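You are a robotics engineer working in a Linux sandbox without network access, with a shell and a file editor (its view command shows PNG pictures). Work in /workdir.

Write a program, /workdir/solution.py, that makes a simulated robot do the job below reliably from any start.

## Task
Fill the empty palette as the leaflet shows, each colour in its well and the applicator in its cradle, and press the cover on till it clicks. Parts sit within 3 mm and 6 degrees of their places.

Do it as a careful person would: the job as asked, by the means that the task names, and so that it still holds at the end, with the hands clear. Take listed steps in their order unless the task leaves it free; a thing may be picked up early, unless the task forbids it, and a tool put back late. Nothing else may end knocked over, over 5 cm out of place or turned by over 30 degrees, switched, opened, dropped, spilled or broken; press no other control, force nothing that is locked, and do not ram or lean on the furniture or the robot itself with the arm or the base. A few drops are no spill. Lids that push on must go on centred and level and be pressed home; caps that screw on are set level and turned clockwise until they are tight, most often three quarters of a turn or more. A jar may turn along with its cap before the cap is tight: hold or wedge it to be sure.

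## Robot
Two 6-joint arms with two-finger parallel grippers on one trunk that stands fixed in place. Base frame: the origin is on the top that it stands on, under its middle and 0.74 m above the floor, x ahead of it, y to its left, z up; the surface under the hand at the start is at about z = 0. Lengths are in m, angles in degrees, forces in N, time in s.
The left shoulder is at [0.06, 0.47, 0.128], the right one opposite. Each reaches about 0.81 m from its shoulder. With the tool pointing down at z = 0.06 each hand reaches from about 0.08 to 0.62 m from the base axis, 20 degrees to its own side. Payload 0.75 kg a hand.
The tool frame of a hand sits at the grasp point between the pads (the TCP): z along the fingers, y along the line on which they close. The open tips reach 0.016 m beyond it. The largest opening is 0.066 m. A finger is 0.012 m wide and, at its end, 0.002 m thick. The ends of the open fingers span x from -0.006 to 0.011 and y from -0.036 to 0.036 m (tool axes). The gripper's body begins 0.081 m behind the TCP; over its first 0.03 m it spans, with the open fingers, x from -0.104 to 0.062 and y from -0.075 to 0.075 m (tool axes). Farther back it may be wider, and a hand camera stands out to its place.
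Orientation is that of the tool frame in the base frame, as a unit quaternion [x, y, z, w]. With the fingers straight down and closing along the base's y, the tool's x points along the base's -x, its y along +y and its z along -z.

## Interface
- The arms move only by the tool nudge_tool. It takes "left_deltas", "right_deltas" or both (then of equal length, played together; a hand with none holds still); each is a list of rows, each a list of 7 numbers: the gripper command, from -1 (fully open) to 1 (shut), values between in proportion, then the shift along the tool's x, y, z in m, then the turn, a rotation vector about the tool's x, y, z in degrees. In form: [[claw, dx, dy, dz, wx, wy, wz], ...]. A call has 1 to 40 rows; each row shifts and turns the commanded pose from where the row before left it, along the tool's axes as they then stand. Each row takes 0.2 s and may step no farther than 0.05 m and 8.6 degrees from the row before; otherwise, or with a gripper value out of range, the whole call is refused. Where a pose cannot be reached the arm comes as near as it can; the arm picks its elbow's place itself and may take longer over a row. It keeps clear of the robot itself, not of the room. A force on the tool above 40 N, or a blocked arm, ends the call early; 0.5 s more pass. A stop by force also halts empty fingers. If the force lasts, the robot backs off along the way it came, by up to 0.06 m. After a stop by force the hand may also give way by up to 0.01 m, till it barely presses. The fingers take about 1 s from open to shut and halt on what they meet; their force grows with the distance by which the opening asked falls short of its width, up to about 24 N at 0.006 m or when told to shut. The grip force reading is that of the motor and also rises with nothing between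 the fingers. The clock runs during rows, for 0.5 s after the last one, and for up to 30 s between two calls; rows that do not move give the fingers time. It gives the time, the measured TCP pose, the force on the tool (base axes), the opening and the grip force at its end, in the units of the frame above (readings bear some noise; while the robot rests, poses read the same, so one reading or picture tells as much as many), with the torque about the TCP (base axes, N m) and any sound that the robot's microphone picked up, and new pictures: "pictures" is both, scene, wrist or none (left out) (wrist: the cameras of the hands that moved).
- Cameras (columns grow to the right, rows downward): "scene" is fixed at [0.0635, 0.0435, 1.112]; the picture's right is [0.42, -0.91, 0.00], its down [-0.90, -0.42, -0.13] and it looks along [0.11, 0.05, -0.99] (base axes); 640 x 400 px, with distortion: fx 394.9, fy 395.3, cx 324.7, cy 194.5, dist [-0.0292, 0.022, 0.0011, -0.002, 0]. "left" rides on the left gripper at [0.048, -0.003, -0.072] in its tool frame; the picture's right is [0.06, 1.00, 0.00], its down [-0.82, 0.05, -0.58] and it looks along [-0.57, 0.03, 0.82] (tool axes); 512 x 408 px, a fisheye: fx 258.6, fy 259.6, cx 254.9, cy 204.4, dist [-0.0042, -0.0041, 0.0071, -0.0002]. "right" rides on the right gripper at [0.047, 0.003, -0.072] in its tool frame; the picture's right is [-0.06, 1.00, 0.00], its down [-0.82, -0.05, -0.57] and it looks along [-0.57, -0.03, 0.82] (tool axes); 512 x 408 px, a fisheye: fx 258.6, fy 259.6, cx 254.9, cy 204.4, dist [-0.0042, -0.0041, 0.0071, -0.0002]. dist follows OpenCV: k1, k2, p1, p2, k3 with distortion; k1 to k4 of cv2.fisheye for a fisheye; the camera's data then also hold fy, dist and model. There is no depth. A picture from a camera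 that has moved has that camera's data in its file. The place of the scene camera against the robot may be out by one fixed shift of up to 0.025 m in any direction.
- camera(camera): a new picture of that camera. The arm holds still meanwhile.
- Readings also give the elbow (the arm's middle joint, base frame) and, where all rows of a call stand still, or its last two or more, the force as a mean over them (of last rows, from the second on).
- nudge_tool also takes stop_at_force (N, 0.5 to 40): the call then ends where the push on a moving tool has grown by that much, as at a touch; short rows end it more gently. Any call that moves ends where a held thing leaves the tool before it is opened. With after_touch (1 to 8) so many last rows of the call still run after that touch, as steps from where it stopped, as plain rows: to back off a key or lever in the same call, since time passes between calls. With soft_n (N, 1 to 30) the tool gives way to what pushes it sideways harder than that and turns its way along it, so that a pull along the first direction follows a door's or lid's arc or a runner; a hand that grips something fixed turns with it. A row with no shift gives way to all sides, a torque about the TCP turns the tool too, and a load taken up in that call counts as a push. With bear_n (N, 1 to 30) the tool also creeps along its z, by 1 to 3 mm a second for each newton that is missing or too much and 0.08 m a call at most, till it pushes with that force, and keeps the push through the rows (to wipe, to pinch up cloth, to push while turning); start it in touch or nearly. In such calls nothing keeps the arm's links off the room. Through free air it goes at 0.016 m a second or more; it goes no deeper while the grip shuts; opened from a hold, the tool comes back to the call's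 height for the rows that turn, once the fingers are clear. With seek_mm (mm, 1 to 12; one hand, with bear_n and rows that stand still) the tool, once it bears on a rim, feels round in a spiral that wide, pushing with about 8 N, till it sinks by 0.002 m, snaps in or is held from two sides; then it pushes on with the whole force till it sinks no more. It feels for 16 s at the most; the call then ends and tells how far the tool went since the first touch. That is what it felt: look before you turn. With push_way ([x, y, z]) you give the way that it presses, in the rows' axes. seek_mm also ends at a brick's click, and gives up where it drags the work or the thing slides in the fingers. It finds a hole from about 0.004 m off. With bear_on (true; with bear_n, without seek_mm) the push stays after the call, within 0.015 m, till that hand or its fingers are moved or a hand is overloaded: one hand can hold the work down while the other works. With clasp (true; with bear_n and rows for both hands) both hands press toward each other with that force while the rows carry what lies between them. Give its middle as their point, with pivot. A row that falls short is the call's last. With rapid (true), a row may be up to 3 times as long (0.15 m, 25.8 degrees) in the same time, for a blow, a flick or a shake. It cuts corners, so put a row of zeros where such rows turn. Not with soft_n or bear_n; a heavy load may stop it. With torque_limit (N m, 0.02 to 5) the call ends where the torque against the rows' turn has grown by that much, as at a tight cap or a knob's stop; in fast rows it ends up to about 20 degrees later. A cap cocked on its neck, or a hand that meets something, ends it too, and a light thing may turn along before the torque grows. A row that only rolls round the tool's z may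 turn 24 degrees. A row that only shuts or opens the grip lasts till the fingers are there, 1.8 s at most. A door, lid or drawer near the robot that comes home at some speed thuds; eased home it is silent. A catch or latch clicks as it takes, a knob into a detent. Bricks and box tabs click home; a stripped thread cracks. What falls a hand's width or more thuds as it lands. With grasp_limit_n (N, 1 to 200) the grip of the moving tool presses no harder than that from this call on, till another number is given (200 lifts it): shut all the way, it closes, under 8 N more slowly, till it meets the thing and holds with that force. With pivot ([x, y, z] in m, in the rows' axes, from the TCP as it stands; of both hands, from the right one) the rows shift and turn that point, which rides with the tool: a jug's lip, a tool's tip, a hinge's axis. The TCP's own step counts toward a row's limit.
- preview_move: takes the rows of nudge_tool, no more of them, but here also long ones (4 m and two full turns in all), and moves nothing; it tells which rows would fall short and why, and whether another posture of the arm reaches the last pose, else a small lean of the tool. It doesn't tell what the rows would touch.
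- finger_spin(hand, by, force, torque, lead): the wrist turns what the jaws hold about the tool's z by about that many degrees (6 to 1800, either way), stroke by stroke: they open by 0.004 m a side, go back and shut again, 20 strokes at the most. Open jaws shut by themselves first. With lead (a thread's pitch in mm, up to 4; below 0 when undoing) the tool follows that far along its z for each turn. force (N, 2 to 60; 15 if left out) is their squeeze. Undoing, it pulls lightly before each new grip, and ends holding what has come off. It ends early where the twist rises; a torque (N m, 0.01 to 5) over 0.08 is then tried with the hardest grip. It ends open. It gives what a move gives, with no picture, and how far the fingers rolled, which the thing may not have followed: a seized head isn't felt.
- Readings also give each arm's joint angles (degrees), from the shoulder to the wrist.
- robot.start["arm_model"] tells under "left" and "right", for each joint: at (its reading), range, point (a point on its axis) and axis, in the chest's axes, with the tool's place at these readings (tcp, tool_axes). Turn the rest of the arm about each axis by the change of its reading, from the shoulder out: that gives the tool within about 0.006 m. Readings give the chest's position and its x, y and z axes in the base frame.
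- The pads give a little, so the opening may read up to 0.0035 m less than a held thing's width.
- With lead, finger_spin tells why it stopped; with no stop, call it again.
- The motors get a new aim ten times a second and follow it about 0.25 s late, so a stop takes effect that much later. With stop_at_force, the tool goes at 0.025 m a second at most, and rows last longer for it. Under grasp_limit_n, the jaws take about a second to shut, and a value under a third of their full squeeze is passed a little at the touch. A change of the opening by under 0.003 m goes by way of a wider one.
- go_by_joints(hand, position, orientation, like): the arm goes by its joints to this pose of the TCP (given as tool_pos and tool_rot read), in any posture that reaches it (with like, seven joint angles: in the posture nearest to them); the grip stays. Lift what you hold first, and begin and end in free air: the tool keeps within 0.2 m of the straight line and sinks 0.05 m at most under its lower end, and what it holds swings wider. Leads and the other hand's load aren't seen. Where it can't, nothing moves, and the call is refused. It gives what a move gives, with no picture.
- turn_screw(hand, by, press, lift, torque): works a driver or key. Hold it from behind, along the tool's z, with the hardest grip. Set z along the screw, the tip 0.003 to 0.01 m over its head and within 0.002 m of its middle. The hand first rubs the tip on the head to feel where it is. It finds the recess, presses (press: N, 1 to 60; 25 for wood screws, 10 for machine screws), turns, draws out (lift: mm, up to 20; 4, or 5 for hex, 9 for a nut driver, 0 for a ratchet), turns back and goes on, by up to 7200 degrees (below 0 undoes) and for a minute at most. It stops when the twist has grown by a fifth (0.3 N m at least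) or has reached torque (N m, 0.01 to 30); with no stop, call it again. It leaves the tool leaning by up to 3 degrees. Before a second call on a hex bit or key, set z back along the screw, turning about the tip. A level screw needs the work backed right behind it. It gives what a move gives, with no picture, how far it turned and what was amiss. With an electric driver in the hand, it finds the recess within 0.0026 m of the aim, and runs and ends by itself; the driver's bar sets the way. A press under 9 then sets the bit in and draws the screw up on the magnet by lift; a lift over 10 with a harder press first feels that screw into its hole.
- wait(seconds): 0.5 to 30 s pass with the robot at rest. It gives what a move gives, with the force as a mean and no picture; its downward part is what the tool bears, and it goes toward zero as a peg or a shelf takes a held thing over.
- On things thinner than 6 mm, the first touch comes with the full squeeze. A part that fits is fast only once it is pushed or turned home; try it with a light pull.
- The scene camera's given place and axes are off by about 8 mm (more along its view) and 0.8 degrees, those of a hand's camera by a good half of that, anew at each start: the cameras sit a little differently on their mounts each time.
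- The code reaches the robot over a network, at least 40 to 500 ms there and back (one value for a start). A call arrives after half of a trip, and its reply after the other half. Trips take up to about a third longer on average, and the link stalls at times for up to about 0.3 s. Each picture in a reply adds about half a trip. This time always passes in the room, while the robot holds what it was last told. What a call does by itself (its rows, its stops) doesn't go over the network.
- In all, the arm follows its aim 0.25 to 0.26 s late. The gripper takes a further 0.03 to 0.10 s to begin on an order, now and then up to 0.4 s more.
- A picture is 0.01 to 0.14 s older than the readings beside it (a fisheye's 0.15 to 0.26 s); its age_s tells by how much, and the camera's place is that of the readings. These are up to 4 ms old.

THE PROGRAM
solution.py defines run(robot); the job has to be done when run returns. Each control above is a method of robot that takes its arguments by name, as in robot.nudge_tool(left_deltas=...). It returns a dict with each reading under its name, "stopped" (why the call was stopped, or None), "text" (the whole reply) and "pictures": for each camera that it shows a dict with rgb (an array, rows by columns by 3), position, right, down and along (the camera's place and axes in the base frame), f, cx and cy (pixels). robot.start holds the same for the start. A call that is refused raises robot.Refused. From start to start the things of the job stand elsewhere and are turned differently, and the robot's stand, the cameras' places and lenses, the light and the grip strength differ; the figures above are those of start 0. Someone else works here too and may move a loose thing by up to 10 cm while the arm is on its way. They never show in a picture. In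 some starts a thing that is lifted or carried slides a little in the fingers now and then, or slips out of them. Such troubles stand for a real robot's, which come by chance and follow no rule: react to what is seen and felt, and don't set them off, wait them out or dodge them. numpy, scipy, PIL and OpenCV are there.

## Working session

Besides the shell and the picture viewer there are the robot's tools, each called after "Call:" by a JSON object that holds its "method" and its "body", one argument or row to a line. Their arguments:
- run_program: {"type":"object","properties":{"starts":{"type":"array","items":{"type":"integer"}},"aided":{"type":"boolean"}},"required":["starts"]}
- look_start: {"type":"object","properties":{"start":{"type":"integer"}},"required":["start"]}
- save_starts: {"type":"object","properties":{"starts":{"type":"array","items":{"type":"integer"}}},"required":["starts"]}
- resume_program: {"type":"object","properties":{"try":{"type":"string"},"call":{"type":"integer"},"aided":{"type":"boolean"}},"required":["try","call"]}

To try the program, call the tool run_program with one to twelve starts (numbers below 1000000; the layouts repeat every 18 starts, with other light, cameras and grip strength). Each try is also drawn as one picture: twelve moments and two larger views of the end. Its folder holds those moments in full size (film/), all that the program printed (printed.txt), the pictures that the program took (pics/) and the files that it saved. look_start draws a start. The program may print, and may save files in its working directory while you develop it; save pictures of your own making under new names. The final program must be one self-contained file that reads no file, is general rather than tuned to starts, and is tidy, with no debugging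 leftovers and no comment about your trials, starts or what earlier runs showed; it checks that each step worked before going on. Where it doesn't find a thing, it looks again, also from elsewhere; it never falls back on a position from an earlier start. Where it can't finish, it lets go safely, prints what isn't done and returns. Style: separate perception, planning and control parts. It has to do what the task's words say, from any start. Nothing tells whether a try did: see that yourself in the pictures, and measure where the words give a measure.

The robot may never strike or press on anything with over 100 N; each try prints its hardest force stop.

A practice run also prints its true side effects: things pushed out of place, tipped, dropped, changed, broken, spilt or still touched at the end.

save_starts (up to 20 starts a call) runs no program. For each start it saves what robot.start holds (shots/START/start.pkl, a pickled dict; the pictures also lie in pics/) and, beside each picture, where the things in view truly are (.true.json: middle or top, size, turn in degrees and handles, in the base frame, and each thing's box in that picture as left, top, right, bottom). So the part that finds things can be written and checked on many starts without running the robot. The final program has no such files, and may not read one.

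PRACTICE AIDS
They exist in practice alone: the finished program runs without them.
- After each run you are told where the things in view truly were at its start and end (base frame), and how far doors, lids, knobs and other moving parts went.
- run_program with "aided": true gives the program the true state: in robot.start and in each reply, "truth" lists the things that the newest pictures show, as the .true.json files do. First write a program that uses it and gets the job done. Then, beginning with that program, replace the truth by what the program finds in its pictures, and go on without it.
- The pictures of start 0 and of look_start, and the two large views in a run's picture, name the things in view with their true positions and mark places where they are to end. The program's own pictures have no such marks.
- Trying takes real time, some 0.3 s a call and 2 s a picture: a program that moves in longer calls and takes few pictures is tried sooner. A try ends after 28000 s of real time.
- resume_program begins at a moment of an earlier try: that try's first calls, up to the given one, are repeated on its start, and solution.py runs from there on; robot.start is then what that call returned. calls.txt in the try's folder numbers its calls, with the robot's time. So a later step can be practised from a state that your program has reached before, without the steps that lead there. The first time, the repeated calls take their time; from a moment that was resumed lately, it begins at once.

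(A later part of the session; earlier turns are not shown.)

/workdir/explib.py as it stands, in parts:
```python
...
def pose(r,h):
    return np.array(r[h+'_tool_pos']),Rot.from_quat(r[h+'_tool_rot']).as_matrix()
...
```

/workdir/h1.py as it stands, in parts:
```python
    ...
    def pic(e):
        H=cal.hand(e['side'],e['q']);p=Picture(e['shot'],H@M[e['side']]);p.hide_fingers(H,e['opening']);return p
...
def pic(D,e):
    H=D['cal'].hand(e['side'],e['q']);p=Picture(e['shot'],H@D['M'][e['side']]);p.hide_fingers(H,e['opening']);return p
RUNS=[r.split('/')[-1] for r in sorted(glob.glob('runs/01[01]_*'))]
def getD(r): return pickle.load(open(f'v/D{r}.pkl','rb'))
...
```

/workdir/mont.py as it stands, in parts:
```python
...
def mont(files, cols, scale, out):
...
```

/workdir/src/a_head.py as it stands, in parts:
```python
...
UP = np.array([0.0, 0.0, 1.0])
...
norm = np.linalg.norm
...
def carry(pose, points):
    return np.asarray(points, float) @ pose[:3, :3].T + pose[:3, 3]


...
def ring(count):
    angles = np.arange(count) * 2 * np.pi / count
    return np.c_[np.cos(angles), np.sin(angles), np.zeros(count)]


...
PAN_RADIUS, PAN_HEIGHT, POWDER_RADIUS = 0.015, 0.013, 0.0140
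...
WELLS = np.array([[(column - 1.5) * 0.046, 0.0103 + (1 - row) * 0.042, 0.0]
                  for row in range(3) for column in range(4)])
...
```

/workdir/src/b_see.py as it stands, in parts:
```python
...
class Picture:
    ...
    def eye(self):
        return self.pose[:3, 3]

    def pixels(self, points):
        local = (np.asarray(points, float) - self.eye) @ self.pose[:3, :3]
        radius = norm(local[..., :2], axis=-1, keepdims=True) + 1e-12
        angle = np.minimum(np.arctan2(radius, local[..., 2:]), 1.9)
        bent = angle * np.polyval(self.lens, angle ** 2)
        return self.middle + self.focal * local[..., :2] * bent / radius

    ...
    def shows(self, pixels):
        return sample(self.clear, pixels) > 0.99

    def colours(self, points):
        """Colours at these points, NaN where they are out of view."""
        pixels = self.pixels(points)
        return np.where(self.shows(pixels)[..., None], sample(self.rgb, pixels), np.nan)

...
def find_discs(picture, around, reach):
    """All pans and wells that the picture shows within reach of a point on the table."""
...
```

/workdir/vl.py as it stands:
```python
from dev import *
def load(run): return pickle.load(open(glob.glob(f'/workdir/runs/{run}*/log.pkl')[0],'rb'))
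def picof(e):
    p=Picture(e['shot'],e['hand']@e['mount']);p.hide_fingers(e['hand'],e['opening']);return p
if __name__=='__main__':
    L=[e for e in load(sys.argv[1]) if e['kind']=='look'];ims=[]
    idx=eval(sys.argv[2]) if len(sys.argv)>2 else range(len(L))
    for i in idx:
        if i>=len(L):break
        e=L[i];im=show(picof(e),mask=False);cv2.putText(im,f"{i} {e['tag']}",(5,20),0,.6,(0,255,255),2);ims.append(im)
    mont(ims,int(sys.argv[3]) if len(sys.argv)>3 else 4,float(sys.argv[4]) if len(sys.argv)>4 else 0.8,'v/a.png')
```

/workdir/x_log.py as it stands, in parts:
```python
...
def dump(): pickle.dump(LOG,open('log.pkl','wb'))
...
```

View /workdir/v/a.png

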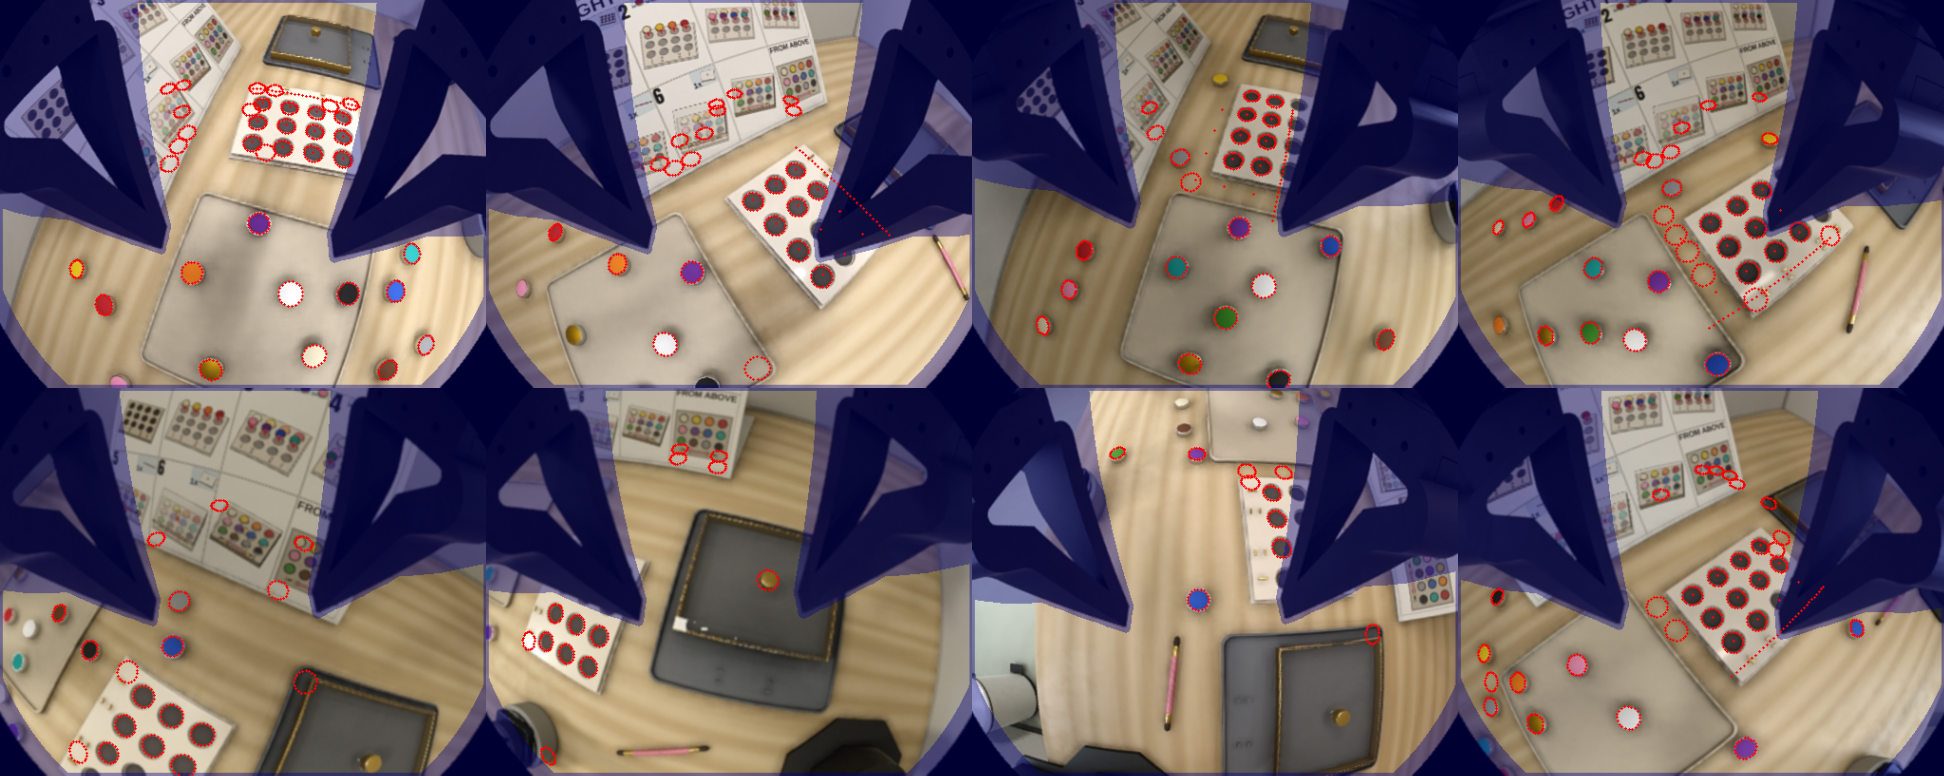

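```bash
cd /workdir; cat > h3.py <<'E'
from h1 import *
rows=[]
for r in RUNS:
    D=getD(r)
    if r.endswith('110'):continue
    T=D['T'];names=[n for n in T if 'pan' in n and 'tray' not in n];C=carry(D['off'],[[*T[n]['centre'][:2],T[n]['foot_top_z'][1]] for n in names])
    W=carry(D['cal'].palette,WELLS)
    for k,e in enumerate(D['V']):
        if e['tag']=='leaflet':continue
        p=pic(D,e);ds=find_discs(p,p.eye+.1*p.pose[:3,2],.35);seen=set()
        for d in ds:
            dp=norm(C[:,:2]-d.centre[:2],axis=1);dw=norm(W[:,:2]-d.centre[:2],axis=1)
            lab=names[dp.argmin()].split()[0] if dp.min()<.017 else 'well' if dw.min()<.012 else 'false';seen.add(lab)
            prof=p.colours(d.centre+ring(24)[:,None]*np.linspace(.85,1.35,6)[None,:,None]*POWDER_RADIUS)
            con=np.nanmax(np.nan_to_num(norm(np.log((prof+25)/(d.colour+25)),axis=2),nan=0),axis=1);vis=~np.isnan(prof[:,-1,0])
            ins=p.colours(d.centre+np.vstack([ring(12)*r for r in(.003,.006,.009)]));u=norm(np.log((ins+25)/(d.colour+25)),axis=1)
            rows.append(dict(r=r,k=k,lab=lab,d=d,con=np.percentile(con[vis],15),con50=np.median(con[vis]),u=np.nanpercentile(u,80),slant=norm(d.centre[:2]-p.eye[:2])/p.eye[2],err=d.centre-C[dp.argmin()],side=e['side']))
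        for n,c in zip(names,C):
            if n.split()[0] not in seen and p.shows(p.pixels(c+ring(8)*.018)).all(): rows.append(dict(r=r,k=k,lab='miss',name=n.split()[0],slant=norm(c[:2]-p.eye[:2])/p.eye[2]))
pickle.dump(rows,open('v/rows.pkl','wb'))
E
time python h3.py; cat > h4.py <<'E'
from h1 import *
from collections import Counter
rows=pickle.load(open('v/rows.pkl','rb'))
for lab in sorted({r['lab'] for r in rows}):
    R=[r for r in rows if r['lab']==lab and r['slant']<1.3]
    if lab=='miss':print(lab,Counter(r['name'] for r in R));continue
    q=[2,10,50,90,98]
    print(f'{lab:7s}',len(R),'sup',np.percentile([r['d'].support for r in R],q).round(2),'con',np.percentile([r['con'] for r in R],q).round(2),'u',np.percentile([r['u'] for r in R],q).round(2),'ratio',np.percentile([r['con']/(r['u']+.02) for r in R],q).round(1))
R=[r for r in rows if r['lab'] not in('miss','false','well') and r['slant']<1.3];print(np.percentile([norm(r['err'][:2]) for r in R],[50,90,99]))
E
python h4.py
```

```text
black   83 sup [0.48 0.62 1.   1.   1.  ] con [0.99 1.12 1.41 1.69 1.93] u [0.03 0.03 0.05 0.1  0.17] ratio [ 7.3 11.8 18.7 28.1 34.8]
blue    83 sup [0.59 0.9  1.   1.   1.  ] con [0.89 0.91 0.99 1.1  1.19] u [0.02 0.03 0.05 0.08 0.1 ] ratio [ 8.1  9.7 14.7 22.6 27.8]
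brown   84 sup [0.55 0.71 0.98 1.   1.  ] con [0.46 0.56 0.8  1.11 1.41] u [0.02 0.02 0.04 0.08 0.1 ] ratio [ 4.6  7.7 13.1 20.6 26.5]
cream   69 sup [0.61 0.68 1.   1.   1.  ] con [0.18 0.34 0.49 0.72 0.82] u [0.01 0.01 0.04 0.07 0.1 ] ratio [ 1.7  4.3  9.4 14.4 17.8]
false   1558 sup [0.45 0.45 0.52 0.7  1.  ] con [0.01 0.03 0.12 0.64 1.5 ] u [0.01 0.01 0.06 0.21 0.3 ] ratio [ 0.3  0.6  1.2  5.2 20.2]
gold    61 sup [0.57 0.98 1.   1.   1.  ] con [0.99 1.01 1.07 1.19 1.25] u [0.13 0.15 0.19 0.25 0.26] ratio [3.7 4.1 5.  6.5 7.8]
green   87 sup [0.55 0.6  0.92 1.   1.  ] con [0.53 0.61 0.75 0.93 1.11] u [0.02 0.03 0.05 0.1  0.11] ratio [ 5.1  7.  10.5 16.3 21. ]
grey    80 sup [0.55 0.65 0.8  0.92 0.99] con [0.16 0.18 0.24 0.3  0.36] u [0.02 0.02 0.04 0.07 0.09] ratio [2.2 2.7 4.  6.  6.7]
miss Counter({'white': 6, 'purple': 5, 'brown': 5, 'green': 5, 'gold': 4, 'teal': 3, 'orange': 3, 'red': 1, 'pink': 1, 'grey': 1, 'blue': 1, 'black': 1})
orange  75 sup [0.56 0.75 0.98 1.   1.  ] con [0.62 0.69 0.81 0.94 1.01] u [0.02 0.03 0.06 0.1  0.13] ratio [ 4.4  6.7  9.9 15.8 21. ]
pink    75 sup [0.61 0.85 0.98 1.   1.  ] con [0.19 0.27 0.35 0.49 0.59] u [0.01 0.01 0.04 0.07 0.09] ratio [ 2.9  3.8  6.2  9.9 11.1]
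purple  86 sup [0.65 0.72 1.   1.   1.  ] con [0.65 0.67 0.74 0.91 0.99] u [0.02 0.03 0.04 0.08 0.1 ] ratio [ 6.4  8.  11.3 16.2 20.2]
red     71 sup [0.6  0.9  0.98 1.   1.  ] con [0.76 0.81 0.95 1.07 1.37] u [0.02 0.03 0.05 0.1  0.14] ratio [ 5.3  7.8 13.8 18.6 23.3]
teal    76 sup [0.51 0.57 0.98 1.   1.  ] con [0.97 1.   1.07 1.13 1.17] u [0.02 0.03 0.06 0.09 0.13] ratio [ 7.   9.  14.3 20.9 23.5]
well    1637 sup [0.52 0.6  0.85 1.   1.  ] con [0.61 0.75 1.2  1.53 1.68] u [0.03 0.04 0.05 0.09 0.15] ratio [ 6.5  9.1 15.3 21.6 26.5]
white   101 sup [0.62 0.88 1.   1.   1.  ] con [0.46 0.51 0.62 0.72 0.84] u [0.   0.01 0.03 0.05 0.06] ratio [ 6.4  9.3 12.7 18.5 24.2]
yellow  77 sup [0.55 0.69 0.95 1.   1.  ] con [0.73 0.78 0.86 0.98 1.  ] u [0.02 0.03 0.06 0.09 0.13] ratio [ 5.5  7.4 11.6 19.5 24.4]
[0.0035 0.0085 0.0142]
real	1m0.370s
user	1m2.266s
sys	0m3.134s
```

```bash
cd /workdir; cat > h5.py <<'E'
from h1 import *
import matplotlib; matplotlib.use('Agg'); import matplotlib.pyplot as plt
rows=[r for r in pickle.load(open('v/rows.pkl','rb')) if r['lab'] not in('miss','false') and r['slant']<1.3]
col=dict(cream='wheat',well='k',white='lightblue',gold='darkgoldenrod',yellow='gold')
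fig,ax=plt.subplots(2,3,figsize=(19,12))
def f(c): 
    l=np.log(np.array(c)+12);return np.c_[l.mean(1),l[:,0]-l[:,2],l[:,1]-(l[:,0]+l[:,2])/2]
for lab in sorted({r['lab'] for r in rows}):
    R=[r for r in rows if r['lab']==lab][::(8 if lab=='well' else 1)];c=f([r['d'].colour for r in R]);s=f([r['d'].surround for r in R]);k=dict(c=col.get(lab,lab),s=12,marker='x' if lab=='well' else 'o')
    ax[0,0].scatter(c[:,1],c[:,2],**k);ax[0,1].scatter(c[:,1],c[:,0],**k);ax[1,0].scatter(c[:,1]-s[:,1],c[:,2]-s[:,2],**k);ax[1,1].scatter(c[:,1],c[:,0]-s[:,0],**k);ax[0,2].scatter(s[:,1],s[:,2],**k);ax[1,2].scatter(s[:,1],s[:,0],**k)
for a,t in zip(ax.flat,['raw warm/green','raw warm/lum','surround warm/green','rel warm/green','raw warm/rel lum','surround warm/lum']):a.set_title(t)
plt.tight_layout();plt.savefig('v/a.png',dpi=85)
E
python h5.py
```

```text
Traceback (most recent call last):
  File "/workdir/h5.py", line 2, in <module>
    import matplotlib; matplotlib.use('Agg'); import matplotlib.pyplot as plt
    ^^^^^^^^^^^^^^^^^
ModuleNotFoundError: No module named 'matplotlib'
```

View /workdir/v/a.png

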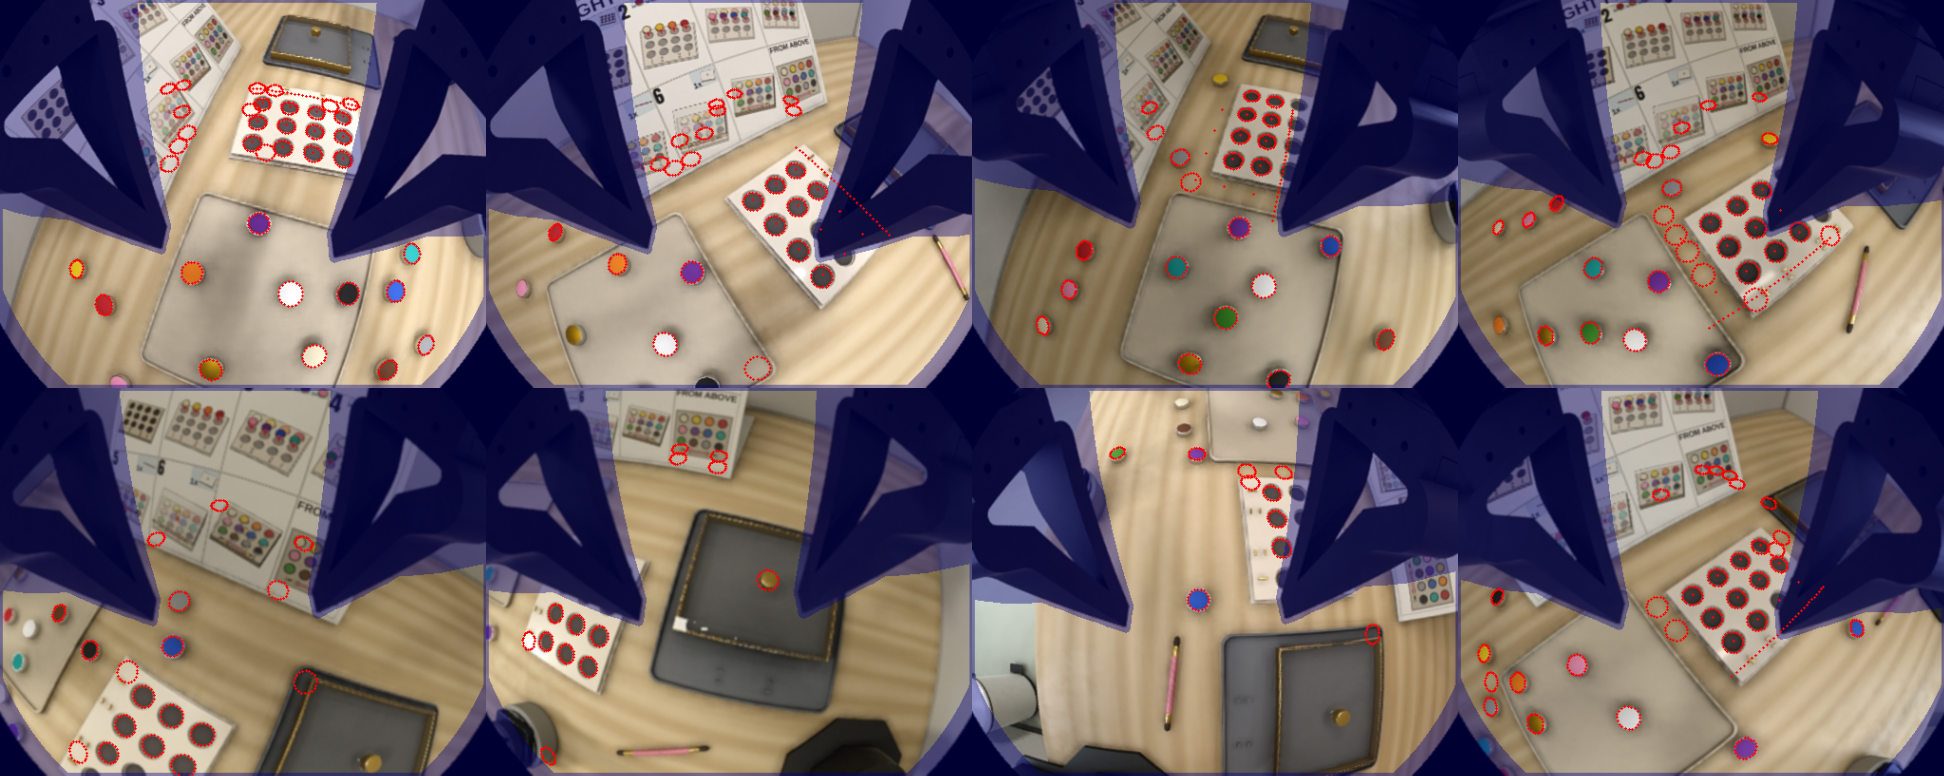

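```bash
cd /workdir; cat > plot.py <<'E'
import cv2,numpy as np
COL=dict(cream=(230,210,150),well=(90,90,90),white=(170,220,255),gold=(150,110,0),yellow=(250,220,0),orange=(255,130,0),red=(220,0,0),pink=(255,140,190),purple=(130,0,180),blue=(0,60,255),teal=(0,180,170),green=(0,160,0),brown=(110,60,30),grey=(150,150,150),black=(0,0,0))
def scatter(x,y,labs,title,W=520,H=420):
    im=np.full((H,W,3),255,np.uint8);x,y=np.array(x),np.array(y);x0,x1,y0,y1=x.min(),x.max(),y.min(),y.max()
    for a,b,l in zip(x,y,labs): cv2.circle(im,(int(20+(a-x0)/(x1-x0)*(W-40)),int(H-20-(b-y0)/(y1-y0)*(H-50))),2,COL.get(l,(255,0,255))[::-1],-1)
    cv2.putText(im,f'{title} x {x0:.2f}..{x1:.2f} y {y0:.2f}..{y1:.2f}',(4,14),0,.45,(0,0,0),1);cv2.rectangle(im,(0,0),(W-1,H-1),(0,0,0));return im
E
cat > h5.py <<'E'
from h1 import *
from plot import *
R=[r for r in pickle.load(open('v/rows.pkl','rb')) if r['lab'] not in('miss','false','well') and r['slant']<1.3];labs=[r['lab'] for r in R]
def f(c): 
    l=np.log(np.array(c)+12);return np.c_[l.mean(1),l[:,0]-l[:,2],l[:,1]-(l[:,0]+l[:,2])/2]
c=f([r['d'].colour for r in R]);s=f([r['d'].surround for r in R]);d=c-s
mont([scatter(a,b,labs,t) for a,b,t in[(c[:,1],c[:,2],'raw warm/green'),(c[:,1],d[:,0],'raw warm/rel lum'),(s[:,1],s[:,2],'surround'),(d[:,1],d[:,2],'rel warm/green'),(d[:,1],d[:,0],'rel warm/lum'),(s[:,1],s[:,0],'surround warm/lum')]],3,1,'v/a.png')
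E
python h5.py
```

```text
(no output)
```

View /workdir/v/a.png

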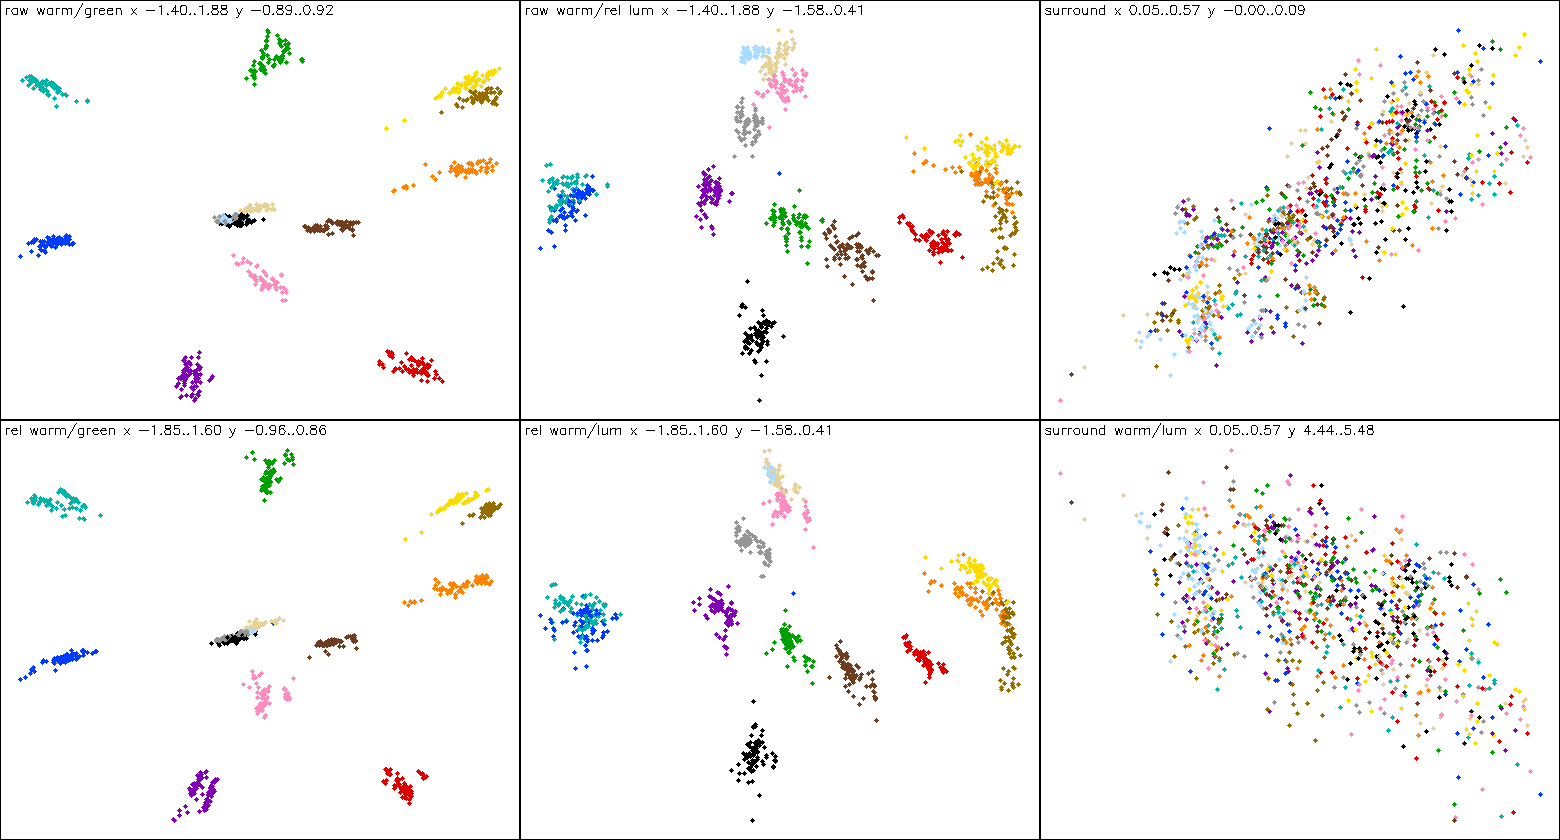

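```bash
cd /workdir; cat > h6.py <<'E'
from h1 import *
from plot import *
R=[r for r in pickle.load(open('v/rows.pkl','rb')) if r['lab'] not in('miss','false','well') and r['slant']<1.3];labs=np.array([r['lab'] for r in R])
def f(c): 
    l=np.log(np.array(c)+12);return np.c_[l.mean(1),l[:,0]-l[:,2],l[:,1]-(l[:,0]+l[:,2])/2]
between = (WELLS.reshape(3, 4, 3)[:2, :3] + WELLS.reshape(3, 4, 3)[1:, 1:]).reshape(-1, 3) / 2
WB={}
for r in RUNS:
    D=getD(r)
    for s in('left','right'):
        c=np.vstack([pic(D,e).colours(carry(D['cal'].palette,between+.011*UP)) for e in D['V'] if e['side']==s]);c=c[~np.isnan(c[:,0])];n=len(c);c=c[c.max(1)<245];WB[r,s]=np.median(f(c),0)
    print(r,WB[r,'left'],WB[r,'right'],len(c),n)
c=f([r['d'].colour for r in R]);s=f([r['d'].surround for r in R]);w=np.array([WB[r['r'],r['side']] for r in R]);clip=np.array([r['d'].colour.max()>247 for r in R])
X=np.c_[c[:,1]-w[:,1],c[:,2]-w[:,2],c[:,0]-s[:,0],[r['u'] for r in R]]
for l in 'cream yellow orange red pink purple blue teal green brown grey black white gold'.split():
    m=(labs==l)&~clip;print(f'{l:7s}',X[m].mean(0).round(2),X[m].std(0).round(3),'raw',c[m,1:].mean(0).round(2),c[m,1:].std(0).round(3),'clipped',(clip&(labs==l)).sum(),X[clip&(labs==l)].mean(0).round(2) if (clip&(labs==l)).any() else '')
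m=np.isin(labs,['cream','white','grey'])
mont([scatter(c[m,1],c[m,2],labs[m],'raw'),scatter(X[m,0],X[m,1],labs[m],'wb'),scatter(X[m&~clip,0],X[m&~clip,1],labs[m&~clip],'wb noclip')],3,1,'v/a.png')
E
python h6.py
```

```text
010_start100 [5.2855 0.1576 0.016 ] [5.411 0.159 0.009] 28 35
010_start101 [5.2189 0.2059 0.0024] [ 4.3235  0.2087 -0.0493] 35 35
010_start102 [5.3295 0.203  0.0222] [5.3246 0.2827 0.0162] 35 36
011_start103 [5.2146 0.1619 0.0199] [5.167  0.2082 0.0174] 35 35
011_start104 [5.2898 0.2225 0.0237] [5.2361 0.3025 0.02  ] 32 32
011_start105 [5.1791 0.2142 0.0271] [5.2965 0.1784 0.0153] 34 34
011_start106 [5.2395 0.2556 0.0051] [5.3177 0.1579 0.0236] 31 31
011_start107 [5.3845 0.1346 0.0078] [5.442  0.1229 0.0081] 18 34
011_start108 [5.3183 0.1229 0.0267] [5.2594 0.1725 0.0182] 31 31
011_start109 [5.3578 0.1356 0.0008] [5.1937 0.1205 0.0081] 34 34
011_start110 [5.3123 0.1151 0.0038] [ 4.863   0.1146 -0.0164] 34 36
011_start111 [5.2974 0.1979 0.008 ] [5.3783 0.1541 0.0051] 34 34
011_start112 [5.3716 0.0886 0.0007] [5.4535 0.0855 0.0116] 7 29
011_start113 [5.2732 0.2061 0.0192] [5.3336 0.1791 0.0322] 35 35
011_start114 [5.2704 0.1736 0.0034] [ 5.2093  0.1318 -0.0026] 34 34
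cream   [0.05 0.03 0.26 0.04] [0.032 0.004 0.058 0.026] raw [0.22 0.05] [0.056 0.01 ] clipped 5 [-0.02  0.04  0.23  0.04]
yellow  [ 1.5   0.65 -0.25  0.06] [0.106 0.044 0.051 0.027] raw [1.67 0.66] [0.131 0.048] clipped 2 [ 1.43  0.64 -0.29  0.07]
orange  [ 1.47  0.22 -0.4   0.06] [0.112 0.024 0.07  0.026] raw [1.66 0.24] [0.128 0.028] clipped 10 [ 1.2   0.19 -0.31  0.06]
red     [ 1.11 -0.74 -0.71  0.06] [0.086 0.034 0.053 0.028] raw [ 1.29 -0.73] [0.105 0.036] clipped 0 
pink    [ 0.12 -0.33  0.11  0.05] [0.044 0.033 0.056 0.023] raw [ 0.29 -0.32] [0.07  0.033] clipped 16 [ 0.02 -0.26  0.1   0.02]
purple  [-0.41 -0.79 -0.46  0.05] [0.026 0.054 0.071 0.023] raw [-0.23 -0.78] [0.051 0.052] clipped 0 
blue    [-1.33 -0.13 -0.52  0.05] [0.169 0.026 0.074 0.028] raw [-1.16 -0.12] [0.173 0.026] clipped 0 
teal    [-1.41  0.63 -0.46  0.06] [0.062 0.032 0.069 0.032] raw [-1.23  0.65] [0.09  0.031] clipped 0 
green   [ 0.14  0.77 -0.62  0.05] [0.05  0.055 0.062 0.027] raw [0.31 0.78] [0.09  0.059] clipped 0 
brown   [ 0.55 -0.06 -0.78  0.05] [0.069 0.013 0.077 0.024] raw [ 0.72 -0.04] [0.098 0.017] clipped 0 
grey    [-0.15 -0.02 -0.09  0.04] [0.029 0.008 0.059 0.018] raw [ 0.03 -0.01] [0.052 0.011] clipped 0 
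black   [-0.09 -0.02 -1.23  0.06] [0.033 0.01  0.091 0.035] raw [ 0.08 -0.01] [0.061 0.015] clipped 0 
white   [-0.13 -0.02  0.29  0.03] [0.017 0.002 0.018 0.014] raw [ 0.05 -0.  ] [0.044 0.01 ] clipped 12 [-0.14 -0.02  0.29  0.02]
gold    [ 1.58  0.58 -0.61  0.2 ] [0.051 0.02  0.154 0.036] raw [1.75 0.59] [0.08  0.024] clipped 0 
```

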